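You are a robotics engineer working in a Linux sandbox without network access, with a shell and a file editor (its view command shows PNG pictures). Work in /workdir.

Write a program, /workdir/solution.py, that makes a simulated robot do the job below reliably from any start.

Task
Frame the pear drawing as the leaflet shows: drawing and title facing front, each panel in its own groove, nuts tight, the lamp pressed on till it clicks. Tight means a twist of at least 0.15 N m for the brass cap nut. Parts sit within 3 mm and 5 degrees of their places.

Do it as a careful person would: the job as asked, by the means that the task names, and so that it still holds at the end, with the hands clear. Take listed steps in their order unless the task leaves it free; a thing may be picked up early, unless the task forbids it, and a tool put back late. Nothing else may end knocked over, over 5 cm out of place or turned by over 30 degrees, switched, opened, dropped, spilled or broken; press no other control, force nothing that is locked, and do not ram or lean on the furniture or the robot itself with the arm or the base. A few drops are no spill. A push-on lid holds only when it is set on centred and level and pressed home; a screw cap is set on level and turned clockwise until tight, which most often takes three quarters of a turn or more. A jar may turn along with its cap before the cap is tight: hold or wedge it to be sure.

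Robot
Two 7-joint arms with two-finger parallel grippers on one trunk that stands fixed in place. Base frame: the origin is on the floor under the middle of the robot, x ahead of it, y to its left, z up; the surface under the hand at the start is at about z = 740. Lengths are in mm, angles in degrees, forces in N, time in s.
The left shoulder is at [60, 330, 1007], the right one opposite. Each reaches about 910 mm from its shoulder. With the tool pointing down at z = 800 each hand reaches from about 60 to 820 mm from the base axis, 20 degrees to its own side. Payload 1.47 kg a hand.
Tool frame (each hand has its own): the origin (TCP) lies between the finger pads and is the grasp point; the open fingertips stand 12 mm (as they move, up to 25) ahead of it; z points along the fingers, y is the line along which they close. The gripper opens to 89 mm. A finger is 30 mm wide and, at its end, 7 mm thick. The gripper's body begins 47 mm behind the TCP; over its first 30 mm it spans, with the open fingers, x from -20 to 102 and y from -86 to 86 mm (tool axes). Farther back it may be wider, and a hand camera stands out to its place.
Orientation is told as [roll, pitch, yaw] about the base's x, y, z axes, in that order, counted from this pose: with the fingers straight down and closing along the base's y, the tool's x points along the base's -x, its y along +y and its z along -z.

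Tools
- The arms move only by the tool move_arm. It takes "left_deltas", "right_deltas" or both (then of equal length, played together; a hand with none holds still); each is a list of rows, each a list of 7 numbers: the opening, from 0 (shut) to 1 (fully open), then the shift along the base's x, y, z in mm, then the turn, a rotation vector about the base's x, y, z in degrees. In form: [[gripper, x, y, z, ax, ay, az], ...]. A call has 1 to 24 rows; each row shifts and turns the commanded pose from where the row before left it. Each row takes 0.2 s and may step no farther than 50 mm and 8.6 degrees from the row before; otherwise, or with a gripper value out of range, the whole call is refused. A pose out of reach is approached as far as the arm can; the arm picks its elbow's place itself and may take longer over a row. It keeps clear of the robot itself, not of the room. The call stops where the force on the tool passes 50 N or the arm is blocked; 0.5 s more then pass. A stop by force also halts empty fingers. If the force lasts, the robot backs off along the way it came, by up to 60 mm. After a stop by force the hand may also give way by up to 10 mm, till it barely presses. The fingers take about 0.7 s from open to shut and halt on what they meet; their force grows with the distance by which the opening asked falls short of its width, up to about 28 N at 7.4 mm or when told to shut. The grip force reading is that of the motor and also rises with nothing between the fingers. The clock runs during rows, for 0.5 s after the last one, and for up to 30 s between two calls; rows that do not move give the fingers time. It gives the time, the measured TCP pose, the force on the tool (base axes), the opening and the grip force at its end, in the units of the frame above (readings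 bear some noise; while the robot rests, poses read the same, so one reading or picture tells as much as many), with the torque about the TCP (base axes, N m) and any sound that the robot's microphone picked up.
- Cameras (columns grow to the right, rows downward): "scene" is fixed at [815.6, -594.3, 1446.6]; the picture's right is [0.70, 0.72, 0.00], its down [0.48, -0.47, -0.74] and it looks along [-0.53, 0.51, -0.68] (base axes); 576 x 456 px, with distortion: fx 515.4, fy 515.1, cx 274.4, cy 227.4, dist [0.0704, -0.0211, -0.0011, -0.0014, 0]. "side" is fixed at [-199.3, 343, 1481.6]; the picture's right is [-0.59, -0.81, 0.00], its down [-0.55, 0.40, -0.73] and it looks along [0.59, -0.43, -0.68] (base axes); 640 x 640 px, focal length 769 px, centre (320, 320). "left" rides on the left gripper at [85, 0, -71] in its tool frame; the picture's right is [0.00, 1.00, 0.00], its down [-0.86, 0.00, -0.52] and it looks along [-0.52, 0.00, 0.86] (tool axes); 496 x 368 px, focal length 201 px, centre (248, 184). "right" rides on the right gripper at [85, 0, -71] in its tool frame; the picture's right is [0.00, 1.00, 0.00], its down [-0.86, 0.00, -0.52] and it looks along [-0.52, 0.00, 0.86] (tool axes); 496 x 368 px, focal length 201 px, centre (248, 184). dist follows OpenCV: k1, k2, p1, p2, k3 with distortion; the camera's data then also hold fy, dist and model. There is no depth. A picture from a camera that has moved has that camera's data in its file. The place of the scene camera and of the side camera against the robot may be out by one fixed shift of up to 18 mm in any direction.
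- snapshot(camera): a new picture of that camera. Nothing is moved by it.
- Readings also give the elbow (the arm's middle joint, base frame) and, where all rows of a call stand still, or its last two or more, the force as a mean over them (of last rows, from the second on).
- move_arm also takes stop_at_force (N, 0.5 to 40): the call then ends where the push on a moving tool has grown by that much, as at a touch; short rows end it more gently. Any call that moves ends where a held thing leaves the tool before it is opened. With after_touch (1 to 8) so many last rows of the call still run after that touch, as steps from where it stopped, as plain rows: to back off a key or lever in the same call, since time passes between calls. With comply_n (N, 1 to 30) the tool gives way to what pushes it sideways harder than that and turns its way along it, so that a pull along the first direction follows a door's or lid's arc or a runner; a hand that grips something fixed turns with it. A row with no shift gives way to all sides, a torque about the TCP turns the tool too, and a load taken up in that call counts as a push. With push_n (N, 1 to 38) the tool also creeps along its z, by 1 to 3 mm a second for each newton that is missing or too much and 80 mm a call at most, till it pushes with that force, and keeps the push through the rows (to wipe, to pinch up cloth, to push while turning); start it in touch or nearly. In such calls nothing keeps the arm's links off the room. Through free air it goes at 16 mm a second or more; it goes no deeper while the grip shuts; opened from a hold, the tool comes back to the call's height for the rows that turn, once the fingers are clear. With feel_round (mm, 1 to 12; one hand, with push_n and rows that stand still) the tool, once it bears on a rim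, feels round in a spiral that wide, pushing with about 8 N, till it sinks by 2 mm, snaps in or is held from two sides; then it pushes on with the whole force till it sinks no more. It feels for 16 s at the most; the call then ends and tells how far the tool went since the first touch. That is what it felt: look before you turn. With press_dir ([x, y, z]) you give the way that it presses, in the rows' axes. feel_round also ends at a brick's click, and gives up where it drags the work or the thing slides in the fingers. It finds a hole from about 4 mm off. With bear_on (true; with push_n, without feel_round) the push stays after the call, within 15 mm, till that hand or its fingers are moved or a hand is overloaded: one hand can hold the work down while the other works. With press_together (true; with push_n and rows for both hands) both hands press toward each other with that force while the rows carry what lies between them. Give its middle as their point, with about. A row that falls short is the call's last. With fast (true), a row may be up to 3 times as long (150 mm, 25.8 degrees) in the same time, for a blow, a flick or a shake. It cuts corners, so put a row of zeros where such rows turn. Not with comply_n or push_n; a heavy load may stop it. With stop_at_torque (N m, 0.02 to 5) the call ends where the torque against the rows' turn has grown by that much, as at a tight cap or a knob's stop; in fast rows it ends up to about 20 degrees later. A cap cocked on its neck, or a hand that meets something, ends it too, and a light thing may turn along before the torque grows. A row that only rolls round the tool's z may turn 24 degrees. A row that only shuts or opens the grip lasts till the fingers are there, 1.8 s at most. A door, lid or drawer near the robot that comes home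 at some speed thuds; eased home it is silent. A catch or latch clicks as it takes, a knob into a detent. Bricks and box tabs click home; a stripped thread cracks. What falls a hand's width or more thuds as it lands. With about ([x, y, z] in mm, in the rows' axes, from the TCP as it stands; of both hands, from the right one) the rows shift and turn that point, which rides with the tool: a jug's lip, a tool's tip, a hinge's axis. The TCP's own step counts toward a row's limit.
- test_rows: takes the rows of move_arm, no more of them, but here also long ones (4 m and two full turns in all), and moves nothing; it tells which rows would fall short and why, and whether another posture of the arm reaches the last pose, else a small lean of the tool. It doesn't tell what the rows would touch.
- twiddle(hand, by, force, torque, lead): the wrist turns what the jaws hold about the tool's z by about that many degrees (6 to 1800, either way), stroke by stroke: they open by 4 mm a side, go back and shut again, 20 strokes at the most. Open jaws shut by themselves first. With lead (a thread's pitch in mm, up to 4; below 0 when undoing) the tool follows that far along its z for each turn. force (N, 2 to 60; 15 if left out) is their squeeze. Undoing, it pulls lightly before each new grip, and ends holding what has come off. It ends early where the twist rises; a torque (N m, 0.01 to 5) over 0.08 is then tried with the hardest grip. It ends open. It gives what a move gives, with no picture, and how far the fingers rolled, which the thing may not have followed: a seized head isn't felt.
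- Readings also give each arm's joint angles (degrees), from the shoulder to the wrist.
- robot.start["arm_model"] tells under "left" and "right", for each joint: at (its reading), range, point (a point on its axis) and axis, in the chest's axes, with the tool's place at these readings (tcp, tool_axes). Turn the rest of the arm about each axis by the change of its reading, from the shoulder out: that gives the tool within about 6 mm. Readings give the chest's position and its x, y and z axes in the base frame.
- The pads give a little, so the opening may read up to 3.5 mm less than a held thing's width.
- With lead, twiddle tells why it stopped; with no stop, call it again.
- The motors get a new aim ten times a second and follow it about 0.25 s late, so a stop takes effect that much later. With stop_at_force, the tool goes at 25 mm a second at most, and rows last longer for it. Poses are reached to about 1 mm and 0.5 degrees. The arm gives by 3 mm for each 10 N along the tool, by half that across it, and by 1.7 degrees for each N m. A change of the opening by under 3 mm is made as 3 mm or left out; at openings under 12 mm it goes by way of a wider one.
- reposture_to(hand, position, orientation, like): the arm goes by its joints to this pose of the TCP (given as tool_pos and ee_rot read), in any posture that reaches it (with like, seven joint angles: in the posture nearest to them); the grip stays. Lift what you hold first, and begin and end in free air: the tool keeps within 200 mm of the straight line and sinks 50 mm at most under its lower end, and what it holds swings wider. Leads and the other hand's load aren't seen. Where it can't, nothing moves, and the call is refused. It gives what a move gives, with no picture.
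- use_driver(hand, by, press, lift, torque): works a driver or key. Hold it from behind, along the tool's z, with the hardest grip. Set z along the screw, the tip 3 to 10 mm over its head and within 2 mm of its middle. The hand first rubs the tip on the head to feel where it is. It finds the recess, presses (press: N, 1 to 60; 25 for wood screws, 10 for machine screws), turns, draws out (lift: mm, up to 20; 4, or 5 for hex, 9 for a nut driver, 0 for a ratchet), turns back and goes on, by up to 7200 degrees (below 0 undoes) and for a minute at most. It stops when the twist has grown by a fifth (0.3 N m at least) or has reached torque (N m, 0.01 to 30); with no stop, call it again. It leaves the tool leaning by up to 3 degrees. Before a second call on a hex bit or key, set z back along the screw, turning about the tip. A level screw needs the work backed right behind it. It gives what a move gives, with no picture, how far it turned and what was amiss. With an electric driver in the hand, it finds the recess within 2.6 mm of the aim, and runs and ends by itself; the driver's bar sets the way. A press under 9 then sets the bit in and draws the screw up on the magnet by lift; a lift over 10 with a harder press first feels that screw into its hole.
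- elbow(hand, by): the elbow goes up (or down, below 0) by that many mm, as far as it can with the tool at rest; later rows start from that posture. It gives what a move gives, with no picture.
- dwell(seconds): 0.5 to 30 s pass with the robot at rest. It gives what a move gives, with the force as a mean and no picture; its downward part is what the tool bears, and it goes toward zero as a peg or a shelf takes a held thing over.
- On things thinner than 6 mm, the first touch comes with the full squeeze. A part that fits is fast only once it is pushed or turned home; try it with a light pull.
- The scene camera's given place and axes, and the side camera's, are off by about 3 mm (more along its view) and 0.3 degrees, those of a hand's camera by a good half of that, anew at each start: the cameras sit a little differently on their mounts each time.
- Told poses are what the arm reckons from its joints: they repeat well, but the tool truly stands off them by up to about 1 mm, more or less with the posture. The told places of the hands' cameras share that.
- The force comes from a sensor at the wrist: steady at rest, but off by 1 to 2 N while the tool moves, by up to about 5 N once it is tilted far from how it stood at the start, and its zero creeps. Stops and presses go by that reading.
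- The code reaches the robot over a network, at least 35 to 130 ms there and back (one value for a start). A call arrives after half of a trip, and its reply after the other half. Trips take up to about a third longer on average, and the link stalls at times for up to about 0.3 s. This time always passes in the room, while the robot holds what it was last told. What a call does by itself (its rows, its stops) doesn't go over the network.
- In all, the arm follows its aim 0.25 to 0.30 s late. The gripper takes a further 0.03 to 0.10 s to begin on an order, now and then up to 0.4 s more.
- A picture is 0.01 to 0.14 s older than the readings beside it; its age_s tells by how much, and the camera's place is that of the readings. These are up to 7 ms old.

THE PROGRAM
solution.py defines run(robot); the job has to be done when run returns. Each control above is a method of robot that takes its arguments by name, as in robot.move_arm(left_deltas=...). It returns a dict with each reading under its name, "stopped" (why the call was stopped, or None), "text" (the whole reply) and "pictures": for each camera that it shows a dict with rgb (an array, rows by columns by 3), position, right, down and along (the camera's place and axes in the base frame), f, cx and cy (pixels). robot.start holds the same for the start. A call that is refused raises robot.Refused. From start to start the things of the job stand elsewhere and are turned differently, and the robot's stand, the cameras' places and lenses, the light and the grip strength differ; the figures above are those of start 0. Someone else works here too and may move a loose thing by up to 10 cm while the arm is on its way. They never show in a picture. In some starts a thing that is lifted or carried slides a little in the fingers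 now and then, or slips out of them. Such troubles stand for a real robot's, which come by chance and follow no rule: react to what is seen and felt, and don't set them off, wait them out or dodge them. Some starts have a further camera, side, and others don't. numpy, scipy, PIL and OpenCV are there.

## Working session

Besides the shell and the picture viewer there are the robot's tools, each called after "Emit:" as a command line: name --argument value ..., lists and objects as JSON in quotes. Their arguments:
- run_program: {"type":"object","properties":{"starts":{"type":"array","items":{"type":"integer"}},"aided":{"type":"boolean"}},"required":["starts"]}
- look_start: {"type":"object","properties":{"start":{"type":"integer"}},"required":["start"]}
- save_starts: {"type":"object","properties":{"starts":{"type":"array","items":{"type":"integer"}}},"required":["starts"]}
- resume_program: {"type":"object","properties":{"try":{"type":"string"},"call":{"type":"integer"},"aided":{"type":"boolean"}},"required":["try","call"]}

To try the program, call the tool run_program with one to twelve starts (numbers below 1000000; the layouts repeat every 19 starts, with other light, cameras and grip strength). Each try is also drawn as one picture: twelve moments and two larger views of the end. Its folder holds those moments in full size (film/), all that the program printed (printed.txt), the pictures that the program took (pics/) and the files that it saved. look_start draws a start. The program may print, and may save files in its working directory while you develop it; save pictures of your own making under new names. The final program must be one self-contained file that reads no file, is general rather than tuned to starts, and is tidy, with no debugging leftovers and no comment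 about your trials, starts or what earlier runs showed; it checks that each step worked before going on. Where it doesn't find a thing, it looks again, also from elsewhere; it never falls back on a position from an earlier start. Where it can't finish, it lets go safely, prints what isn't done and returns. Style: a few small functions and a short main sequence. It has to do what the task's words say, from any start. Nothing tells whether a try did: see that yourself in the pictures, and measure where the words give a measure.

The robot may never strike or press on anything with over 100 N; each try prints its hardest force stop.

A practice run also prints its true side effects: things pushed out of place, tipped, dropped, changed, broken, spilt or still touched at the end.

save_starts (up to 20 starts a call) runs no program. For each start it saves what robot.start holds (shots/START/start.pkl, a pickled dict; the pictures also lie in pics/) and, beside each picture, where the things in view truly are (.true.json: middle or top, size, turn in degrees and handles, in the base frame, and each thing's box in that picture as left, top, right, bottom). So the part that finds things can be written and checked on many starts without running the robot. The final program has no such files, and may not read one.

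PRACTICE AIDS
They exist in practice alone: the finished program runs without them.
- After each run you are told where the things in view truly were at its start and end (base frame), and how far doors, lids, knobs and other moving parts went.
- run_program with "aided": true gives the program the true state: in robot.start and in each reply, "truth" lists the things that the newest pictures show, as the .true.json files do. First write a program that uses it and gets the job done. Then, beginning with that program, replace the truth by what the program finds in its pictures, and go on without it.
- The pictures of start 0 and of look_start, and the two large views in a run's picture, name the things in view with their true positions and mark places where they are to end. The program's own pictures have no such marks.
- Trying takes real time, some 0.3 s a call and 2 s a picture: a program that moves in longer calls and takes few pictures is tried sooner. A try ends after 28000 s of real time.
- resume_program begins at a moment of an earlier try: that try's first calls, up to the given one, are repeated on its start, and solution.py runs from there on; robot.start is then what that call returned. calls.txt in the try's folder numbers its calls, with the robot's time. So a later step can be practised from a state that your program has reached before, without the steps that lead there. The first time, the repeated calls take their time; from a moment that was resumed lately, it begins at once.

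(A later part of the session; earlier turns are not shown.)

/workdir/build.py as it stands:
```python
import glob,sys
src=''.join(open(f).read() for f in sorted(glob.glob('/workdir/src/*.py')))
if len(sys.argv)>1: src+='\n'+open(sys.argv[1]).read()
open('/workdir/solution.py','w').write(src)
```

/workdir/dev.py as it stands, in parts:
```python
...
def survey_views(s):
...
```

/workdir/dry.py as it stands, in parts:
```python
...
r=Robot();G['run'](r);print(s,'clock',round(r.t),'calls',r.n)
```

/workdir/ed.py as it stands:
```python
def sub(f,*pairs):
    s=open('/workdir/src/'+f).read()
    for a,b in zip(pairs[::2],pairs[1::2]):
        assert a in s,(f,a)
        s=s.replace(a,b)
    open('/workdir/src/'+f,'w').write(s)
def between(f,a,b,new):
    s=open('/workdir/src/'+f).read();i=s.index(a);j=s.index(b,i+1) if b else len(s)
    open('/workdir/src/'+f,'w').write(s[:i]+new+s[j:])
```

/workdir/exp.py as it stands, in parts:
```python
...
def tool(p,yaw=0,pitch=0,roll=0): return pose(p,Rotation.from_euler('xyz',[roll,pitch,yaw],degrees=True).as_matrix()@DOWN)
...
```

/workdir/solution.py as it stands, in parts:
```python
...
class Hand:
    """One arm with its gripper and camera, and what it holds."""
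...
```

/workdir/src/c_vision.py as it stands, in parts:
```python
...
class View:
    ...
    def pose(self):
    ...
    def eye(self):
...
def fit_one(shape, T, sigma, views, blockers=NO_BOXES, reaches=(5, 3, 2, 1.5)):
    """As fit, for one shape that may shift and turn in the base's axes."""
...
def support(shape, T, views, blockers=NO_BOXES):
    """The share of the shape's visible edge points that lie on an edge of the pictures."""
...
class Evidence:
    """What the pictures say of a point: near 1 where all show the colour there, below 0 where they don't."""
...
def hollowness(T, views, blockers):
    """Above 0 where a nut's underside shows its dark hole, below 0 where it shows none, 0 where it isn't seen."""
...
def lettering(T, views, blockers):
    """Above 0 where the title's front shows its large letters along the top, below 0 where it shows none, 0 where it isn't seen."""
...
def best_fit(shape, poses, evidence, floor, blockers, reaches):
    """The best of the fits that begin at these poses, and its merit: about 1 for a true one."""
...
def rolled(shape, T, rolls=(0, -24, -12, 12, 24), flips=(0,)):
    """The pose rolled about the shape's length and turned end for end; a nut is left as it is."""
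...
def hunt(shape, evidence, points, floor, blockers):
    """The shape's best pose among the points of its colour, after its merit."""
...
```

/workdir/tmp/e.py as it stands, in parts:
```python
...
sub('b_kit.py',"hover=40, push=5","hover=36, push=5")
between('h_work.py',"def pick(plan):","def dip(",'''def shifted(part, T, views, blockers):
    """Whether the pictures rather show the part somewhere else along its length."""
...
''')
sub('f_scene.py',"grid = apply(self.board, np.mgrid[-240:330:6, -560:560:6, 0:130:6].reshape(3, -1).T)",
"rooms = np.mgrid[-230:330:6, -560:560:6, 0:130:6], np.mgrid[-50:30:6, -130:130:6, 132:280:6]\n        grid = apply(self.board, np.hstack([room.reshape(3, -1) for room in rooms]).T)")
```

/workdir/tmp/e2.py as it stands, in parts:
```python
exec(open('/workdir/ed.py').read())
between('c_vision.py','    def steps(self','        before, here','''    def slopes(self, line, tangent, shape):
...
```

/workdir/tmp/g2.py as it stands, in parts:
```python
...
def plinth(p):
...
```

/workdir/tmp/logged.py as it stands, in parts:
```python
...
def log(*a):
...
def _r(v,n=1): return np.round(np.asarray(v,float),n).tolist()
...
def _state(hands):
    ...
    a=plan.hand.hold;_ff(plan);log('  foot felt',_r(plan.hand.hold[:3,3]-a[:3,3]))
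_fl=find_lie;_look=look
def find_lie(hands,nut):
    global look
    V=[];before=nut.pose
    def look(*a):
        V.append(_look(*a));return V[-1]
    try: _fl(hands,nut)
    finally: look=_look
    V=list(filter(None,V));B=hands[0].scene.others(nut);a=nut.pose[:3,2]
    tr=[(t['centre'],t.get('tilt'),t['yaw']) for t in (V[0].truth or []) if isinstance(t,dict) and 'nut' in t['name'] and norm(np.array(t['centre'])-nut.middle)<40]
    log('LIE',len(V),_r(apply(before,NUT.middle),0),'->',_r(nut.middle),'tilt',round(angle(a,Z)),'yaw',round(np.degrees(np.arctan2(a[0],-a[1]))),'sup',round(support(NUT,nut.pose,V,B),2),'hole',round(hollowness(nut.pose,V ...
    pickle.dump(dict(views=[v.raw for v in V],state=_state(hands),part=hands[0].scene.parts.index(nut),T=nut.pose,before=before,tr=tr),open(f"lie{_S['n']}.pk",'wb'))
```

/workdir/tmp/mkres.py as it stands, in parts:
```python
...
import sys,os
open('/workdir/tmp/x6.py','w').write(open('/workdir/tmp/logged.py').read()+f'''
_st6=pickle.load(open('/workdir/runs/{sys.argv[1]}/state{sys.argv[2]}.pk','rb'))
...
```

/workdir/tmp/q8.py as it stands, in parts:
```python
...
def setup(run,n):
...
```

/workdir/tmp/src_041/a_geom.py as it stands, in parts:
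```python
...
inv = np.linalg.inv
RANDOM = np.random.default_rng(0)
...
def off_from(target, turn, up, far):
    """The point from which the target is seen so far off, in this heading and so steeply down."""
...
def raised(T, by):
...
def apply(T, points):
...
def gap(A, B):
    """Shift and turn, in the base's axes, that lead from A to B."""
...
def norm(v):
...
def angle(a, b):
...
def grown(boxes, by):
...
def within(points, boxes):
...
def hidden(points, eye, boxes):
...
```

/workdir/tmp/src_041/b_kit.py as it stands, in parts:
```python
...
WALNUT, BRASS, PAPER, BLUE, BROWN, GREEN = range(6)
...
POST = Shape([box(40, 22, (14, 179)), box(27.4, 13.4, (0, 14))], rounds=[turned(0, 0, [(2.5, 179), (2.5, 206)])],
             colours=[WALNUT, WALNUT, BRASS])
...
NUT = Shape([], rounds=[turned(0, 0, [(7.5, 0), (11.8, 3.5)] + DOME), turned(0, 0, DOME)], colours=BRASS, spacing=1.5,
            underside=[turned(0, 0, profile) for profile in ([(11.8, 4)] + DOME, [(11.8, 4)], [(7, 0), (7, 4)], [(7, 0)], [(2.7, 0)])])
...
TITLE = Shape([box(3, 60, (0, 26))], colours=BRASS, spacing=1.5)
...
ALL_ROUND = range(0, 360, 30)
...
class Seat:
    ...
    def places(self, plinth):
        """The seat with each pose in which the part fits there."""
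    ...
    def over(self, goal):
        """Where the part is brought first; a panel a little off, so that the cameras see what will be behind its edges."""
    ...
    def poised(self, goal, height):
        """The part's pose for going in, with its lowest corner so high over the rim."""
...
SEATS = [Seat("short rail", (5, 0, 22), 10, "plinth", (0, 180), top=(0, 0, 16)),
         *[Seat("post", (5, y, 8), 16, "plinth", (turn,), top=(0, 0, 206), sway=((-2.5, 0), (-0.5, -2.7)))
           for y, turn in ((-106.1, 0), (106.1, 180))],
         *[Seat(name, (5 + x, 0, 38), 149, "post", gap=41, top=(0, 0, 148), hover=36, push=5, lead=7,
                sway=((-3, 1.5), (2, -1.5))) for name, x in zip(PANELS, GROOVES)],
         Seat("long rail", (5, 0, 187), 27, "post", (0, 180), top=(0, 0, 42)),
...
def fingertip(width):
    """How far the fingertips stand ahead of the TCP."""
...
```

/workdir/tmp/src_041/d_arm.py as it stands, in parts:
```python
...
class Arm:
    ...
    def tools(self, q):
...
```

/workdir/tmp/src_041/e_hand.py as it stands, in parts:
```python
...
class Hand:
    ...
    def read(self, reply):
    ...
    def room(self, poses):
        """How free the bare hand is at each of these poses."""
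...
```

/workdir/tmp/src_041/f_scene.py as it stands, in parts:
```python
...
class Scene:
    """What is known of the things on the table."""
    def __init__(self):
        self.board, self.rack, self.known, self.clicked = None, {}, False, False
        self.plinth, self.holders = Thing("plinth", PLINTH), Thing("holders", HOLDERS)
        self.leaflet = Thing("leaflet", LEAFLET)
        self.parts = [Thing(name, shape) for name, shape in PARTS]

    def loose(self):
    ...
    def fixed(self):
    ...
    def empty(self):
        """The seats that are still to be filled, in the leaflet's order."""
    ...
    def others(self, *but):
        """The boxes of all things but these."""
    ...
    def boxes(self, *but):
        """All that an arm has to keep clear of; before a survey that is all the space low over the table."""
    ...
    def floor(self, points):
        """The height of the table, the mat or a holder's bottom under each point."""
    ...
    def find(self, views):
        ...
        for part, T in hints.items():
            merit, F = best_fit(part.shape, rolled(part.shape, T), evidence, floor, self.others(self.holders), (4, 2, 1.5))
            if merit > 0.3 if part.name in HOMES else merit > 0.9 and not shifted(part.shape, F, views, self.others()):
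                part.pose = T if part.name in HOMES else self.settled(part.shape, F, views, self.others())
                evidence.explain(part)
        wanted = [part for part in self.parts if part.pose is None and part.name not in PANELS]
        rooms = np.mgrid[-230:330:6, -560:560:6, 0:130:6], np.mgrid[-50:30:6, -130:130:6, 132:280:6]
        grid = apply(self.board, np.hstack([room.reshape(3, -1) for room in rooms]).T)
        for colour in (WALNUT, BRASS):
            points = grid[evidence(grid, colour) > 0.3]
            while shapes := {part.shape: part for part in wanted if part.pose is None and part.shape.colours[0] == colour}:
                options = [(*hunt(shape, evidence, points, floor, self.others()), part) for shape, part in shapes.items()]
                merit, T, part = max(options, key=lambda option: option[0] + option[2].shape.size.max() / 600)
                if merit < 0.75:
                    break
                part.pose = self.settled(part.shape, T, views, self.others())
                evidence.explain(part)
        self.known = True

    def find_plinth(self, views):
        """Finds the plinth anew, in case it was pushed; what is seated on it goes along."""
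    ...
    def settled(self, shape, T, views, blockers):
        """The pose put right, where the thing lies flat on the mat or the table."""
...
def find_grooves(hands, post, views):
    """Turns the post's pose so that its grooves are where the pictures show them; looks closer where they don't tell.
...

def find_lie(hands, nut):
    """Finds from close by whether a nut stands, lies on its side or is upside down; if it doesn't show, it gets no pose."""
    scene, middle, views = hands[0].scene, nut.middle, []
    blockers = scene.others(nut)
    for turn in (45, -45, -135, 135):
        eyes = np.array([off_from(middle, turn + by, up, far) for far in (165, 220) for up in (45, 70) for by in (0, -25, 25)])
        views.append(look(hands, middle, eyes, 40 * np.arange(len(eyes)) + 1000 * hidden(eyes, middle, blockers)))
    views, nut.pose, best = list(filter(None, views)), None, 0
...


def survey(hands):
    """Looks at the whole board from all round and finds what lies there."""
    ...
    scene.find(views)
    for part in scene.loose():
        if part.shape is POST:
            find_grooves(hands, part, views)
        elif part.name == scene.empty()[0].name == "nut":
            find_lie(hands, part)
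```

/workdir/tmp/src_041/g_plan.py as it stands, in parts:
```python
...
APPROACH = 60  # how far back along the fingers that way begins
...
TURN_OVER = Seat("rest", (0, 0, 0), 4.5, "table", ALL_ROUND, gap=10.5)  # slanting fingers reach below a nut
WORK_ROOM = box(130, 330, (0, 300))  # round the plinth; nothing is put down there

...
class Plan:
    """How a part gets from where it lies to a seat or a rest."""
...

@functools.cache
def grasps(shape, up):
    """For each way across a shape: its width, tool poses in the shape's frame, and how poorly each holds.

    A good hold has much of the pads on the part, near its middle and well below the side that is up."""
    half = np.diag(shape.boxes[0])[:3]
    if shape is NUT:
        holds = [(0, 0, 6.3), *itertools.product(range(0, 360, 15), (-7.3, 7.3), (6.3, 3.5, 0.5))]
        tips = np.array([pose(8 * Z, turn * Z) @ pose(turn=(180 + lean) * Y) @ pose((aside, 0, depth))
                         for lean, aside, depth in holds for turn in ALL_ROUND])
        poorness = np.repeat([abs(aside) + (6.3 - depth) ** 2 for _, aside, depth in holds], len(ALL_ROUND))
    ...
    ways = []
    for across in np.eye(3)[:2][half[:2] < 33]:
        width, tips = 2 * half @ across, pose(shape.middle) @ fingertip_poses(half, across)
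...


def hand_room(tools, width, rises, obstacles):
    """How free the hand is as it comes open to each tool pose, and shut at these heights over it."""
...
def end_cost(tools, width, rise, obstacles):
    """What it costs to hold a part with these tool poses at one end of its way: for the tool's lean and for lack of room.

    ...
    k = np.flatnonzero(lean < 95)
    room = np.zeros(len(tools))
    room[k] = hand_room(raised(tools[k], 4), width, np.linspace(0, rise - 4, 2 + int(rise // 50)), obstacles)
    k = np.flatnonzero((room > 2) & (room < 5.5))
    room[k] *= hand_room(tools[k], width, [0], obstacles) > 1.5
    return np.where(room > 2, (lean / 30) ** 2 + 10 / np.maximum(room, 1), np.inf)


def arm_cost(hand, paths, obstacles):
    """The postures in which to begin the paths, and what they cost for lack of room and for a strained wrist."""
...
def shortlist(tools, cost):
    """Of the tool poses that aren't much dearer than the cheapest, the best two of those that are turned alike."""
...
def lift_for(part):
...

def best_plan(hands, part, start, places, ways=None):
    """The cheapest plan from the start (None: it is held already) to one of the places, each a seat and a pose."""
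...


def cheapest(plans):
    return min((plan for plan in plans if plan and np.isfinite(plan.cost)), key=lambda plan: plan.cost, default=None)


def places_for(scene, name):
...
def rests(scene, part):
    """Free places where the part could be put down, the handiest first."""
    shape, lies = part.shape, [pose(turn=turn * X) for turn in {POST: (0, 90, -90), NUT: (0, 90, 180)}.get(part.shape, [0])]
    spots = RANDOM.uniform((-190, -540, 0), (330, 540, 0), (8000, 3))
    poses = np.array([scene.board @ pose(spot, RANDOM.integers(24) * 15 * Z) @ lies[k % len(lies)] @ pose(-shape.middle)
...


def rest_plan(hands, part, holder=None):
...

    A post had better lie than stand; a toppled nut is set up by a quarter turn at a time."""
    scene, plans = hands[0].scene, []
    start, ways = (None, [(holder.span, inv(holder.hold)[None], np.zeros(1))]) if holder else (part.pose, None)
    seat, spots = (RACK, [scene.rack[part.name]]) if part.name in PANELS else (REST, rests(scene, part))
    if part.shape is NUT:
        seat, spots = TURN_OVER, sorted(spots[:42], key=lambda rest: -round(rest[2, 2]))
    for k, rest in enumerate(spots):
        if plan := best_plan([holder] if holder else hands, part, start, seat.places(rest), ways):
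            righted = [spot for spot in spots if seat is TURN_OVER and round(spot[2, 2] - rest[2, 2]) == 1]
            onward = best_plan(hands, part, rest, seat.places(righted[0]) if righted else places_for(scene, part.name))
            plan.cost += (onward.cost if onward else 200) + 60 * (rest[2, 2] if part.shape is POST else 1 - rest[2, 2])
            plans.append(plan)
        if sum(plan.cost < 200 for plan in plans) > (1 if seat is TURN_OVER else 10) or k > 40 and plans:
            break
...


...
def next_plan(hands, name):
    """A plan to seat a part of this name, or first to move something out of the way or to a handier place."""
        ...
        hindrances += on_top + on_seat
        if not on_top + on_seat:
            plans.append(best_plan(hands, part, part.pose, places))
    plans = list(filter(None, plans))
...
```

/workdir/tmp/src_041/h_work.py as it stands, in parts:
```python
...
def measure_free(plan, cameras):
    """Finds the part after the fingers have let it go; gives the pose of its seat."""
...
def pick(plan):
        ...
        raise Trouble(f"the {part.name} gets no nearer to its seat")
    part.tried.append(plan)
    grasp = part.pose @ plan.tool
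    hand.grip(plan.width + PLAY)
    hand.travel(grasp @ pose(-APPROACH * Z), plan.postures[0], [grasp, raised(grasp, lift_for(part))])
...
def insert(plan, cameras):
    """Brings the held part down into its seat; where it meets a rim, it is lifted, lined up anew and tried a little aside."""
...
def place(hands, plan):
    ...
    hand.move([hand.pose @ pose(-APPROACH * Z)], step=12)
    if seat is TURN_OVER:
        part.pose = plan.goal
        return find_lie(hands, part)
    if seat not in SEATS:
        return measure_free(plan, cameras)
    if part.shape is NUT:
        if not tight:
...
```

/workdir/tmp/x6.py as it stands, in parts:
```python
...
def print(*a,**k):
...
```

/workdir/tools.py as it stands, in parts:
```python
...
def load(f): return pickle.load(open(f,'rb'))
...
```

```bash
cd /workdir; cat > tmp/t4.py <<'E'
exec(open('/workdir/dev.py').read())
for s in range(62,74):
    run=f'/workdir/runs/041_start{s}';st=load(sorted(glob.glob(run+'/state*.pk'),key=lambda f:int(f.split('state')[1][:-3]))[0])
    sc=Scene();sc.board=sc.plinth.pose=sc.holders.pose=st['board'];sc.leaflet.pose=st['leaflet'];sc.known=True;sc.rack=st.get('rack')
    for p,(T,k) in zip(sc.parts,st['parts']): p.pose=T
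    vs=survey_views(s)
    for v in vs: v.hand.mount=st['mounts'][v.hand.side]
    out=[]
    for p in (sc.parts[6],sc.parts[8]):
        T,p.pose=p.pose,None;ev=Evidence(vs,sc.fixed()+sc.loose()+[sc.leaflet])
        m,F=best_fit(p.shape,rolled(p.shape,T),ev,740,sc.others(sc.holders),(4,2,1.5))
        c=apply(T,p.shape.middle);m2,H=hunt(p.shape,ev,c+np.mgrid[-60:61:6,-60:61:6,-30:31:6].reshape(3,-1).T,740,sc.others())
        out+=[p.name,round(float(m),2),round(float(norm(apply(F,p.shape.middle)-c)),1),round(float(m2),2),H is not None and round(float(norm(apply(H,p.shape.middle)-c)),1)];p.pose=T
    print(s,out,flush=True)
E
python tmp/t4.py
```

```text
62 ['lamp arm', 1.05, 1.2, 1.13, 1.1, 'title', 0.5, 3.1, 0.0, False]
63 ['lamp arm', 1.09, 0.6, 1.16, 1.0, 'title', 0.7, 4.4, 0.0, False]
64 ['lamp arm', 1.05, 1.0, 1.12, 1.0, 'title', 0.73, 4.6, 0.0, False]
65 ['lamp arm', 1.02, 0.8, 0.94, 9.0, 'title', 0.71, 3.5, 0.0, False]
66 ['lamp arm', 1.09, 1.2, 1.18, 1.1, 'title', 0.73, 3.8, 0.0, False]
67 ['lamp arm', 0.95, 1.7, 1.02, 1.5, 'title', 0.67, 6.7, 0.0, False]
68 ['lamp arm', 1.0, 1.3, 1.09, 1.8, 'title', 0.66, 3.8, 0.0, False]
69 ['lamp arm', 1.13, 0.7, 1.2, 0.8, 'title', 0.71, 5.8, 0.0, False]
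70 ['lamp arm', 1.08, 1.4, 0.94, 1.4, 'title', 0.77, 4.9, 0.0, False]
71 ['lamp arm', 1.12, 0.8, 1.18, 0.7, 'title', 0.8, 4.6, 0.0, False]
72 ['lamp arm', 1.12, 1.0, 1.21, 1.4, 'title', 0.75, 5.3, 0.0, False]
73 ['lamp arm', 1.04, 0.7, 1.0, 10.7, 'title', 0.68, 3.7, 0.0, False]
```

```bash
cd /workdir; cat > tmp/e1.py <<'E'
exec(open('/workdir/ed.py').read())
between('f_scene.py','def find_lie(','def survey(','''def nut_lie(board, lie, views, blockers):
    """Whether the nut at about this place stands, lies on its side or is upside down: its pose, after its merit."""
    best = 0
    for spread, turn, tilt in itertools.product((4, 2.5, 1), range(0, 360, 10), (0, 90, 180)):
        T = pose(RANDOM.normal(apply(lie, NUT.middle), spread), board[:3, :3])
        T = T @ pose(turn=turn * Z * (tilt == 90)) @ pose(turn=tilt * X) @ pose(-NUT.middle)
        T = fit_one(NUT, T, [4] * 3 + [0.01 + 3 * (tilt > 0)] * 3, views, blockers, (5, 3, 1.5))
        merit = support(NUT, T, views, blockers) + 0.15 * hollowness(T, views, blockers) - within(apply(T, [NUT.middle]), blockers)[0]
        if merit > best:
            best, lie = merit, T
    return best, lie


def title_lie(before, lie, views, blockers):
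    """Which way round the title at about this pose is: its pose, after its merit. If its letters don't show, it is as before."""
    fits = [fit_one(TITLE, T, [2] * 6, views, blockers) for T in (before, lie)]
    best = max(fits, key=lambda T: support(TITLE, T, views, blockers))
    flips = rolled(TITLE, best, (0, 180), (0, 180))
    return support(TITLE, best, views, blockers), max(flips, key=lambda T: lettering(T, views, blockers) - norm(gap(before, T)[1]) / 900)


def find_lie(hands, part, before):
    """Finds from close by how a nut or the title lies, near where it was before; if it doesn't show, it gets no pose."""
    scene, shape, part.pose = hands[0].scene, part.shape, before
    middle, blockers, views = part.middle, scene.others(part), []
    for turn in (45, -45, -135, 135):
        eyes = np.array([off_from(middle, turn + by, up, far) for far in (165, 220) for up in (45, 70) for by in (0, -25, 25)])
        views.append(look(hands, middle, eyes, 40 * np.arange(len(eyes)) + 1000 * hidden(eyes, middle, blockers)))
    views, part.pose = list(filter(None, views)), None
    around = middle + np.mgrid[-60:61:4, -60:61:4, -8:9:4].reshape(3, -1).T
    lie = hunt(shape, Evidence(views, scene.fixed() + scene.loose()), around, scene.floor([middle])[0], blockers)[1]
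    if lie is not None:
        merit, lie = nut_lie(scene.board, lie, views, blockers) if shape is NUT else title_lie(before, lie, views, blockers)
        part.pose = scene.settled(shape, lie, views, blockers) if merit > 0.42 else None


''')
sub('f_scene.py','''    for part in scene.loose():
        if part.shape is POST:
            find_grooves(hands, part, views)
        elif part.name == scene.empty()[0].name == "nut":
            find_lie(hands, part)''','''    for part, T in scene.last_seen.items():
        if part.shape is POST and part in scene.loose():
            find_grooves(hands, part, views)
        elif part.shape in (NUT, TITLE) and not part.seat and part.name == scene.empty()[0].name:
            find_lie(hands, part, T)''',
'''self.board, self.rack, self.known, self.clicked = None, {}, False, False''','''self.board, self.rack, self.last_seen, self.known, self.clicked = None, {}, {}, False, False''',
'''        self.known = True
''','''        self.known = True
        self.last_seen |= hints | {part: part.pose for part in self.loose()}
''',
'''        for colour in (WALNUT, BRASS):
            points = grid[evidence(grid, colour) > 0.3]
''','''        for colour in (WALNUT, BRASS):
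            points = grid[evidence(grid, colour) > 0.3]
            points = points[~within(points, grown(self.leaflet.boxes[:1], 15))]  # it has pictures of the parts
''')
sub('h_work.py','''    part.tried.append(plan)
    grasp = part.pose @ plan.tool
''','''    part.tried.append(plan)
    hand.scene.last_seen[part], grasp = part.pose, part.pose @ plan.tool
''','''    if seat is TURN_OVER:
        part.pose = plan.goal
        return find_lie(hands, part)
    if seat not in SEATS:
        return measure_free(plan, cameras)
''','''    if seat not in SEATS:
        return find_lie(hands, part, plan.goal) if part.shape in (NUT, TITLE) else measure_free(plan, cameras)
''')
sub('g_plan.py','''@functools.cache
def grasps(''','''def nut_grasps():
    """A nut is best held from above; with the pads' corners it can be turned over."""
    width, holds = NUT.size[0], [(0, 0, 6.3), *itertools.product(range(0, 360, 15), (-7.3, 7.3), (6.3, 3.5, 0.5))]
    tips = np.array([pose(8 * Z, turn * Z) @ pose(turn=(180 + lean) * Y) @ pose((aside, 0, depth))
                     for lean, aside, depth in holds for turn in ALL_ROUND])
    poorness = np.repeat([abs(aside) + (6.3 - depth) ** 2 for _, aside, depth in holds], len(ALL_ROUND))
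    return width, tips @ pose(-fingertip(width) * Z), poorness


def title_pinches():
    """Where the title lies flat, it is pinched by its ends, with fingertips that all but touch what it lies on."""
    width, holds = TITLE.size[1], list(itertools.product((1, -1), (0.9, 0.2), (3, 8, 13, 18, 23), range(-60, 61, 15), (0, 180)))
    tips = np.array([pose((face * depth, 0, z), (90 * face + lean) * Y) @ pose(15 * np.sign(lean) * X, turn * Z)
                     for face, depth, z, lean, turn in holds])
    poorness = np.array([60 - 15 * depth + abs(z - 13) / 2 for _, depth, z, _, _ in holds])
    return width, tips @ pose(-fingertip(width) * Z), poorness


@functools.cache
def grasps(''')
between('g_plan.py','''    half = np.diag(shape.boxes[0])[:3]
    if shape is NUT:''','''    for across in np.eye(3)''','''    if shape is NUT:
        return [nut_grasps()]
    half, ways = np.diag(shape.boxes[0])[:3], [title_pinches()] if shape is TITLE and up != (0, 0, 1) else []
''')
sub('g_plan.py','''    room = np.zeros(len(tools))
''','''    room, below = np.zeros(len(tools)), np.full(len(tools), 2.0)
''','''    room[k] *= hand_room(tools[k], width, [0], obstacles) > 1.5
    return np.where(room > 2, (lean / 30) ** 2 + 10 / np.maximum(room, 1), np.inf)''','''    below[k] = hand_room(tools[k], width, [0], obstacles)
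    return np.where((room > 2) & (below > 0.4), (lean / 30) ** 2 + 10 / np.maximum(room, 1) + 30 * (below < 1.5), np.inf)''',
'''    shape, lies = part.shape, [pose(turn=turn * X) for turn in {POST: (0, 90, -90), NUT: (0, 90, 180)}.get(part.shape, [0])]
''','''    shape, lies = part.shape, [pose(turn=turn) for turn in (0 * X, *OTHER_LIES.get(part.shape, ()))]
''','''WORK_ROOM = ''','''OTHER_LIES = {POST: (90 * X, -90 * X), NUT: (90 * X, 180 * X), TITLE: (90 * Y, -90 * Y)}
WORK_ROOM = ''',
'''a toppled nut is set up''','''a toppled nut or title is set up''',
'''    if part.shape is NUT:
        seat, spots = TURN_OVER, sorted(spots[:42], key=lambda rest: -round(rest[2, 2]))
''','''    if part.shape is NUT:
        seat, spots = TURN_OVER, spots[:42]
    if topples := part.shape in (NUT, TITLE):
        spots = sorted(spots[:120], key=lambda rest: -round(rest[2, 2]))
''','''            righted = [spot for spot in spots if seat is TURN_OVER and round(spot[2, 2] - rest[2, 2]) == 1]
            onward = best_plan(hands, part, rest, seat.places(righted[0]) if righted else places_for(scene, part.name))
''','''            righted = [place for spot in spots if topples and round(spot[2, 2] - rest[2, 2]) == 1 for place in seat.places(spot)]
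            onward = best_plan(hands, part, rest, righted[:12] or places_for(scene, part.name))
''','''or k > 40 and plans:''','''or k % 42 == 41 and plans:''',
'''        if not on_top + on_seat:
''','''        toppled = part.shape is TITLE and part.pose[2, 2] < 0.9  # a pinch by its ends is too weak to push it in
        if not on_top + on_seat and not toppled:
''')
s=open('/workdir/tmp/logged.py').read();s=s[:s.index('_fl=find_lie')]+'''_fl=find_lie;_look=look
def find_lie(hands,nut,before):
    global look
    V=[];sh=nut.shape
    def look(*a):
        V.append(_look(*a));return V[-1]
    try: _fl(hands,nut,before)
    finally: look=_look
    V=list(filter(None,V));B=hands[0].scene.others(nut)
    tr=[(t['centre'],t.get('tilt'),t['yaw']) for v in V[:1] for t in (v.truth or []) if isinstance(t,dict) and nut.name in t['name'] and norm(np.array(t['centre'])-before[:3,3])<60]
    if nut.pose is None: log('LIE',len(V),_r(apply(before,sh.middle),0),'-> none',tr)
    else: log('LIE',len(V),_r(apply(before,sh.middle),0),'->',_r(nut.middle),'up',_r(nut.pose[2,:3],2),'sup',round(support(sh,nut.pose,V,B),2),'mark',round(hollowness(nut.pose,V,B),2) if sh is NUT else [round(float(lettering(T,V,B)),2) for T in rolled(sh,nut.pose,(0,180),(0,180))],tr)
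    pickle.dump(dict(views=[v.raw for v in V],state=_state(hands),part=hands[0].scene.parts.index(nut),T=nut.pose,before=before,tr=tr),open(f"lie{_S['n']}.pk",'wb'))
'''
open('/workdir/tmp/logged.py','w').write(s)
E
python tmp/e1.py; cat > tmp/t5.py <<'E'
import sys;B_=sys.argv[1:];sys.argv=['x']
exec(open('/workdir/tmp/q8.py').read())
def show(p): return f"{p.hand.side[0]} c{p.cost:.0f} w{p.width:.0f} lean {angle((p.part.pose@p.tool)[:3,2],-Z):.0f}/{angle((p.goal@p.tool)[:3,2],-Z):.0f} to {p.seat.name} {p.goal[:2,3].round()} up {p.goal[2,:3].round()+0}"
def chain(sc,hands,t):
    for _ in range(6):
        t0=time.time()
        try: p=next_plan(hands,'title')
        except Trouble as e: print('    ',e,round(time.time()-t0));return
        print('    ',show(p),round(time.time()-t0),'s',flush=True);t.pose=p.goal
        if p.seat in SEATS: return
if B_:
  run=B_[0];n=[int(l.split()[1][1:]) for l in open(f'/workdir/runs/{run}/log.txt') if 'PLAN title' in l][0]
  for a in B_[1:]:
    x,y,yaw,lie=map(float,a.split(','));sc,hands=setup(run,n);t=sc.parts[8]
    t.pose=pose((x,y,sc.board[2,3]+(1.5 if lie%180 else 13)),yaw*Z)@pose(turn=lie*Y)@pose(-TITLE.middle);print(a);chain(sc,hands,t)
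E
python tmp/t5.py 041_start71 385,164,10,90 385,164,10,-90 & python tmp/t5.py 041_start72 292,101,40,90 292,101,220,90 292,101,40,180 > tmp/o2.txt; wait; cat tmp/o2.txt
```

```text
385,164,10,90
     r c249 w60 lean 45/45 to rest [295.  98.] up [-1.  0.  0.] 279 s
     l c156 w60 lean 60/30 to rest [298. -31.] up [0. 0. 1.] 64 s
     l c62 w60 lean 45/45 to title [418.  55.] up [0. 0. 1.] 2 s
385,164,10,-90
     r c160 w60 lean 60/30 to rest [ 312. -149.] up [0. 0. 1.] 100 s
     l c67 w60 lean 55/55 to title [418.  55.] up [0. 0. 1.] 2 s
Still running in the background as job /tmp/bash_jobs.1000/d178a39f3233 (pid 7776).
```

```bash
cd /workdir; cat tmp/o2.txt; kill -- -$(cat /tmp/bash_jobs.1000/d178a39f3233/pid); cat > tmp/e1.py <<'E'
exec(open('/workdir/ed.py').read())
between('g_plan.py','def best_plan(','def cheapest(','''def holds_on(hands, part, start):
    """The grasps that have room where the part lies at the start: each a hand, a width, tool poses and their costs."""
    holds = []
    for hand, (width, tools, poorness) in itertools.product(hands, grasps(part.shape, tuple(start[2, :3].round()))):
        cost = poorness + end_cost(start @ tools, width, lift_for(part), hand.obstacles(part))
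        cost += sum(3 * (plan.hand is hand) + 3 * (angle(tools[:, :3, 2], plan.tool[:3, 2]) < 10) for plan in part.tried)
        holds.append((hand, width, tools[np.isfinite(cost)], cost[np.isfinite(cost)]))
    return holds


def best_plan(holds, part, start, places):
    """The cheapest plan from the start (None: it is held already) to one of the places, each a seat and a pose."""
    plans = []
    for (hand, width, tools, at_start), (seat, goal) in itertools.product(holds, places):
        down, obstacles = raised(goal, seat.gap), hand.obstacles(part)
        cost = at_start + end_cost(down @ tools, width, seat.depth + seat.hover - seat.gap, obstacles)
        if seat.name == "nut":  # it is screwed on about the tool's axis
            cost[tools[:, 2, 2] > -0.99] = np.inf
        k = shortlist(tools, cost)
        if not len(k):
            continue
        way_in = [seat.over(goal), seat.poised(goal, seat.hover - seat.lead), down]
        ends = [[T @ tools[k] for T in way_in] + [down @ tools[k] @ pose(-APPROACH * Z)]]
        if start is not None:
            ends.insert(0, (start @ tools[k] @ pose(-APPROACH * Z), start @ tools[k], raised(start @ tools[k], lift_for(part))))
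        postures, costs = zip(*[arm_cost(hand, np.stack(end, 1), obstacles) for end in ends])
        total = cost[k] + sum(costs) + norm(postures[0] - postures[-1]) / 100
        j = total.argmin()
        plans.append(Plan(total[j], hand, part, tools[k[j]], width, seat, goal, [q[j] for q in postures]))
    return cheapest(plans)


''')
sub('g_plan.py','''    scene, plans = hands[0].scene, []
    start, ways = (None, [(holder.span, inv(holder.hold)[None], np.zeros(1))]) if holder else (part.pose, None)
''','''    scene, start, plans = hands[0].scene, None if holder else part.pose, []
    holds = [(holder, holder.span, inv(holder.hold)[None], np.zeros(1))] if holder else holds_on(hands, part, start)
''','''best_plan([holder] if holder else hands, part, start, seat.places(rest), ways)''','''best_plan(holds, part, start, seat.places(rest))''',
'''onward = best_plan(hands, part, rest,''','''onward = best_plan(holds_on(hands, part, rest), part, rest,''',
'''best_plan(hands, part, part.pose, places)''','''best_plan(holds_on(hands, part, part.pose), part, part.pose, places)''')
E
python tmp/e1.py;  timeout 500 python tmp/t5.py 041_start71 385,164,10,90 385,164,10,-90 & timeout 500 python tmp/t5.py 041_start72 292,101,40,90 292,101,220,90 292,101,40,180 > tmp/o2.txt; wait; cat tmp/o2.txt
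```

```text
292,101,40,90
     l c234 w60 lean 0/0 to rest [ 311. -348.] up [-1.  0.  0.] 210 s
     l c153 w60 lean 60/30 to rest [271. 116.] up [0. 0. 1.] 73 s
     l c62 w60 lean 45/45 to title [370. -45.] up [0. 0. 1.] 2 s
292,101,220,90
     l c161 w60 lean 60/30 to rest [584. 248.] up [0. 0. 1.] 81 s
     l c66 w60 lean 55/55 to title [370. -45.] up [0. 0. 1.] 1 s
292,101,40,180
     l c214 w60 lean 30/60 to rest [ 347. -339.] up [1. 0. 0.] 140 s
     r c163 w60 lean 60/30 to rest [254.  97.] up [0. 0. 1.] 86 s
     l c62 w60 lean 45/45 to title [370. -45.] up [0. 0. 1.] 2 s
385,164,10,90
     r c249 w60 lean 45/45 to rest [295.  98.] up [-1.  0.  0.] 46 s
     l c156 w60 lean 60/30 to rest [298. -31.] up [0. 0. 1.] 25 s
     l c62 w60 lean 45/45 to title [418.  55.] up [0. 0. 1.] 1 s
385,164,10,-90
     r c160 w60 lean 60/30 to rest [ 312. -149.] up [0. 0. 1.] 32 s
     l c67 w60 lean 55/55 to title [418.  55.] up [0. 0. 1.] 1 s
292,101,40,90
     l c234 w60 lean 0/0 to rest [ 311. -348.] up [-1.  0.  0.] 47 s
     l c153 w60 lean 60/30 to rest [271. 116.] up [0. 0. 1.] 26 s
     l c62 w60 lean 45/45 to title [370. -45.] up [0. 0. 1.] 2 s
292,101,220,90
     l c161 w60 lean 60/30 to rest [584. 248.] up [0. 0. 1.] 21 s
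     l c66 w60 lean 55/55 to title [370. -45.] up [0. 0. 1.] 1 s
292,101,40,180
     l c214 w60 lean 30/60 to rest [ 347. -339.] up [1. 0. 0.] 25 s
     r c163 w60 lean 60/30 to rest [254.  97.] up [0. 0. 1.] 27 s
     l c62 w60 lean 45/45 to title [370. -45.] up [0. 0. 1.] 2 sbash: kill: (-7776) - No such process
```

```bash
cd /workdir; cat > tmp/mkres2.py <<'E'
"""python tmp/mkres2.py RUN:STATE_N:CALL[:lostpart] ... [extra.py] -> solution.py that restores the scene nearest in clock"""
import sys,os,pickle
S={};extra=''
for a in sys.argv[1:]:
    if a.endswith('.py'): extra=open(a).read();continue
    run,n,call,*lost=a.split(':');clock=float(open(f'/workdir/runs/{run}/calls.txt').read().split('\n')[int(call)-1].split()[1])
    S[clock]=(pickle.load(open(f'/workdir/runs/{run}/state{n}.pk','rb')),[int(k) for k in lost])
open('/workdir/tmp/x6.py','w').write(open('/workdir/tmp/logged.py').read()+f'''
_S6=pickle.loads({pickle.dumps(S)!r})
_hi6=Hand.__init__
def _h6(h,r,side,sc):
    _hi6(h,r,side,sc);st,lost=_S6[min(_S6,key=lambda c:abs(c-r.start['clock']))];h.mount=st['mounts'][side];h.opening=h.width
    sc.board=sc.holders.pose=st['board'];sc.plinth.pose=st['plinth'];sc.leaflet.pose=st['leaflet'];sc.known=True;sc.rack=st['rack']
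    for p,(T,k) in zip(sc.parts,st['parts']): p.pose,p.seat=T,None if k is None else SEATS[k]
    for k in lost: p=sc.parts[k];sc.last_seen[p],p.pose=p.pose,None
Hand.__init__=_h6
'''+extra)
os.system('python /workdir/build.py /workdir/tmp/x6.py')
E
python build.py tmp/logged.py; (timeout 560 python dry.py 15 2>&1 | tail -3; grep PLAN /tmp/dry15/log.txt | tail -3 | cut -c1-150) & (timeout 560 python dry.py 14 2>&1 | tail -3;  grep PLAN /tmp/dry14/log.txt | tail -3 | cut -c1-150); wait
```

```text
The drawing is framed.
15 clock 2259 calls 478
  2120 #393 PLAN lamp right c24 w22 lean 0/0 tip[0.0, -0.0, 2.0] to lamp [366.0, -45.0, 998.0] (1s, real 137)
  2160 #420 PLAN title right c86 w3 lean 0/0 tip[0.0, -0.0, 12.0] to rest [253.0, 31.0, 746.0] (46s, real 189)
  2202 #447 PLAN title left c64 w60 lean 45/45 tip[10.0, 0.0, 20.0] to title [369.0, -45.0, 761.0] (1s, real 198)
The drawing is framed.
14 clock 2305 calls 514
  2155 #424 PLAN lamp left c23 w22 lean 0/0 tip[0.0, -0.0, 2.0] to lamp [416.0, 55.0, 998.0] (1s, real 150)
  2207 #455 PLAN title left c85 w3 lean 0/0 tip[0.0, -0.0, 12.0] to rest [317.0, 122.0, 746.0] (41s, real 198)
  2243 #479 PLAN title right c62 w60 lean 45/45 tip[10.0, 0.0, 20.0] to title [419.0, 55.0, 761.0] (2s, real 206)
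```

```bash
cd /workdir; python tmp/mkres2.py 041_start71:439:450:8 041_start72:476:488:8
```

```text
(no output)
```

Emit:
resume_program --try "041_start72" --call 488 --aided true

```text
start 72: the program ran to its end; ended at 1545 s after 106 calls; force stops 0; side effects: none; picture: runs/042_start72/film.png
truly, at the start (base frame, mm): short bottom rail middle [270.0, 65.0, 754.0], turned -90.0 degrees; grooved post middle [538.0, -96.0, 755.0], turned -180.0 degrees; grooved post middle [606.0, -375.0, 752.0], turned 169.0 degrees; clear pane middle [423.0, 240.0, 824.0], turned -90.0 degrees; window mount middle [337.0, 240.0, 824.0], turned -90.0 degrees; pear drawing middle [378.0, 240.0, 824.0], turned -90.0 degrees; backing board middle [468.0, 240.0, 824.0], turned -90.0 degrees; long top rail middle [239.0, -192.0, 767.0], turned 88.0 degrees; lamp arm middle [455.0, -400.0, 778.0], turned -90.0 degrees; title plate middle [260.0, 245.0, 763.0], turned -90.0 degrees; brass cap nut middle [356.0, -252.0, 756.0], turned -47.0 degrees; brass cap nut middle [370.0, -305.0, 756.0], turned -90.0 degrees; picture lamp middle [320.0, -380.0, 754.0], turned -90.0 degrees; frame plinth middle [400.0, -45.0, 762.0], turned -90.0 degrees; green parts board middle [365.0, -45.0, 758.0], turned -90.0 degrees; framing leaflet middle [673.0, -115.0, 873.0], turned -100.0 degrees
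truly, at the end (base frame, mm): short bottom rail middle [405.0, -45.0, 776.0], turned -90.0 degrees; grooved post middle [405.0, 61.0, 857.0], turned -91.0 degrees; grooved post middle [405.0, -151.0, 857.0], turned 89.0 degrees; clear pane middle [394.0, -45.0, 858.0], turned -90.0 degrees; window mount middle [402.0, -45.0, 858.0], turned -90.0 degrees; pear drawing middle [409.0, -45.0, 858.0], turned -90.0 degrees; backing board middle [417.0, -45.0, 858.0], turned -90.0 degrees; long top rail middle [405.0, -45.0, 954.0], turned 90.0 degrees; lamp arm middle [385.0, -45.0, 978.0], turned -90.0 degrees; title plate middle [369.0, -45.0, 774.0], turned -90.0 degrees; brass cap nut middle [405.0, -151.0, 959.0], turned -71.0 degrees; brass cap nut middle [405.0, 61.0, 959.0], turned -50.0 degrees; picture lamp middle [366.0, -45.0, 1005.0], turned -89.0 degrees
The drawing is framed.
```

```bash
cd /workdir; cut -c1-230 runs/042_start72/log.txt
```

```text
  1314 #23 survey 8 [400.6, -45.3] [('title', [291.0, 101.0, 747.0])]
  1361 #38 LIE 4 [291.0, 101.0, 747.0] -> [291.4, 101.9, 747.5] up [1.0, 0.0, -0.0] sup 0.68 mark [0.0, -1.53, -1.63, 0.0] [([292.0, 101.0, 747.0], 90, -52.0)]
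  1361 #38 PLAN title left c168 w60 lean 60/30 tip[12.0, 0.0, 10.0] to rest [581.0, 181.0, 740.0] (36s, real 2441)
  1396 #41   seen [0.5, -0.8, 0.0, -0.1, 0.1, 0.0] support 0.72
  1401 #45   seen [-0.3, -0.4, -0.1, -0.2, -0.1, 0.5] support 0.77
  1415 #53   meas d [0.0, 0.0, -0.0, 0.0, -0.0, 0.0] goal [0.0, 0.0, 0.0] off [0.0, -0.1, 25.5, 0.1, 0.0, -0.0] sup [0.49] err [-0.5, 0.6, -0.5] tilt 0
  1424 #55   meas d [0.0, 0.0, 0.0, 0.0, -0.0, 0.0] goal [0.0, 0.0, 0.0] off [-0.2, 0.2, 5.2, 0.1, -0.0, -0.1] sup [0.44] err [-0.8, -0.1, -0.8] tilt 0
  1427 #56   dip aim [0.0, 0.0, 0.0] foot [0.3, 0.1, -0.3] F [-1.8, 1.2, 3.8]
  1427 #57   meas d [-0.0, 0.0, 0.0, 0.0, -0.0, 0.0] goal [0.0, 0.0, 0.0] off [0.3, 0.1, -0.3, 0.4, 0.1, -0.0] sup [0.38] err [-0.2, 0.8, -0.3] tilt 0
  1462 #71 LIE 4 [581.0, 181.0, 753.0] -> [582.7, 180.6, 753.0] up [-0.0, 0.0, 1.0] sup 0.49 mark [0.5, -0.57, -0.08, -0.28] [([582.0, 180.0, 753.0], 0, 150.0)]
  1462 #71 PLAN title left c71 w60 lean 55/55 tip[9.0, 0.0, 21.0] to title [370.0, -45.0, 761.0] (2s, real 2564)
  1471 #74   seen [-0.3, 0.6, -0.1, 0.1, -0.1, 0.3] support 0.85
  1476 #78   seen [0.6, 0.3, -0.0, 0.5, -0.2, 0.7] support 0.84
  1512 #92   foot felt [0.1, -0.0, -0.1]
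  1512 #94   meas d [-0.0, 0.0, -0.0, -0.0, 0.0, 0.0] goal [-0.1, 0.2, 0.1] off [0.2, -0.3, 13.1, 0.1, 0.1, 0.1] sup [0.53, 0.27] err [-0.2, 0.6, -0.8] tilt 0
  1515 #95   dip aim [-0.1, 0.2, 0.1] foot [-0.1, -0.1, 6.4] F [-1.1, 1.1, 0.1]
  1515 #97   meas d [-0.0, -0.0, -0.0, -0.0, 0.0, 0.0] goal [-0.1, 0.2, 0.1] off [0.0, -0.4, 6.3, 0.2, 0.2, 0.1] sup [0.63, 0.15] err [-0.4, 0.6, -0.6] tilt 0
  1517 #98   push {} [369.6, -45.5, 767.3] F [-2.5, 3.7, 6.6]
  1522 #99    ! left move_arm [360.8, -44.2, 793.3] [-0.6, 0.8, 0.5] [-0.12, -0.1, -0.14] stopped in row 8 (left hand): it sank and bears again, or is held from two sides; the commanded pose is now the measured one {'the left tool
  1522 #99   push {'feel_round': 4} [368.9, -44.3, 760.6] F [-0.6, 0.8, 0.5]
  1545 #106 >>> The drawing is framed.
```

Emit:
resume_program --try "041_start71" --call 450 --aided true

```text
start 71: the program ran to its end; ended at 2139 s after 369 calls; force stops 0; side effects: none; picture: runs/043_start71/film.png
truly, at the start (base frame, mm): short bottom rail middle [298.0, 148.0, 754.0], turned -123.0 degrees; grooved post middle [464.0, -37.0, 779.0], turned -131.0 degrees; grooved post middle [372.0, -171.0, 849.0], turned 152.0 degrees; clear pane middle [473.0, 340.0, 824.0], turned -90.0 degrees; window mount middle [387.0, 340.0, 824.0], turned -90.0 degrees; pear drawing middle [428.0, 340.0, 824.0], turned -90.0 degrees; backing board middle [518.0, 340.0, 824.0], turned -90.0 degrees; long top rail middle [320.0, -90.0, 767.0], turned -90.0 degrees; lamp arm middle [505.0, -300.0, 778.0], turned -90.0 degrees; title plate middle [310.0, 345.0, 763.0], turned -90.0 degrees; brass cap nut middle [420.0, -145.0, 756.0], turned -90.0 degrees; brass cap nut middle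 [420.0, -205.0, 756.0], turned -90.0 degrees; picture lamp middle [370.0, -280.0, 754.0], turned -90.0 degrees; frame plinth middle [450.0, 55.0, 762.0], turned -90.0 degrees; green parts board middle [415.0, 55.0, 758.0], turned -90.0 degrees; framing leaflet middle [707.0, -50.0, 873.0], turned -86.0 degrees
truly, at the end (base frame, mm): short bottom rail middle [455.0, 55.0, 776.0], turned -90.0 degrees; grooved post middle [455.0, -51.0, 857.0], turned 89.0 degrees; grooved post middle [455.0, 161.0, 857.0], turned -91.0 degrees; clear pane middle [444.0, 55.0, 858.0], turned -90.0 degrees; window mount middle [451.0, 55.0, 858.0], turned -90.0 degrees; pear drawing middle [459.0, 55.0, 858.0], turned -90.0 degrees; backing board middle [466.0, 55.0, 858.0], turned -90.0 degrees; long top rail middle [455.0, 55.0, 954.0], turned -90.0 degrees; lamp arm middle [435.0, 54.0, 978.0], turned -90.0 degrees; title plate middle [232.0, -94.0, 741.0], turned 159.0 degrees; brass cap nut middle [455.0, -51.0, 959.0], turned -114.0 degrees; brass cap nut middle [455.0, 161.0, 959.0], turned -73.0 degrees; picture lamp middle [416.0, 54.0, 1005.0], turned -91.0 degrees
Trouble: the title slipped out of the fingers
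Trouble: the fingers missed the title
Trouble: no hand can take the title
Trouble: no hand can take the title
Trouble: no hand can take the title
Trouble: no hand can take the title
Trouble: no hand can take the title
Trouble: no hand can take the title
Trouble: no hand can take the title
Trouble: no hand can take the title
Not done: title
```

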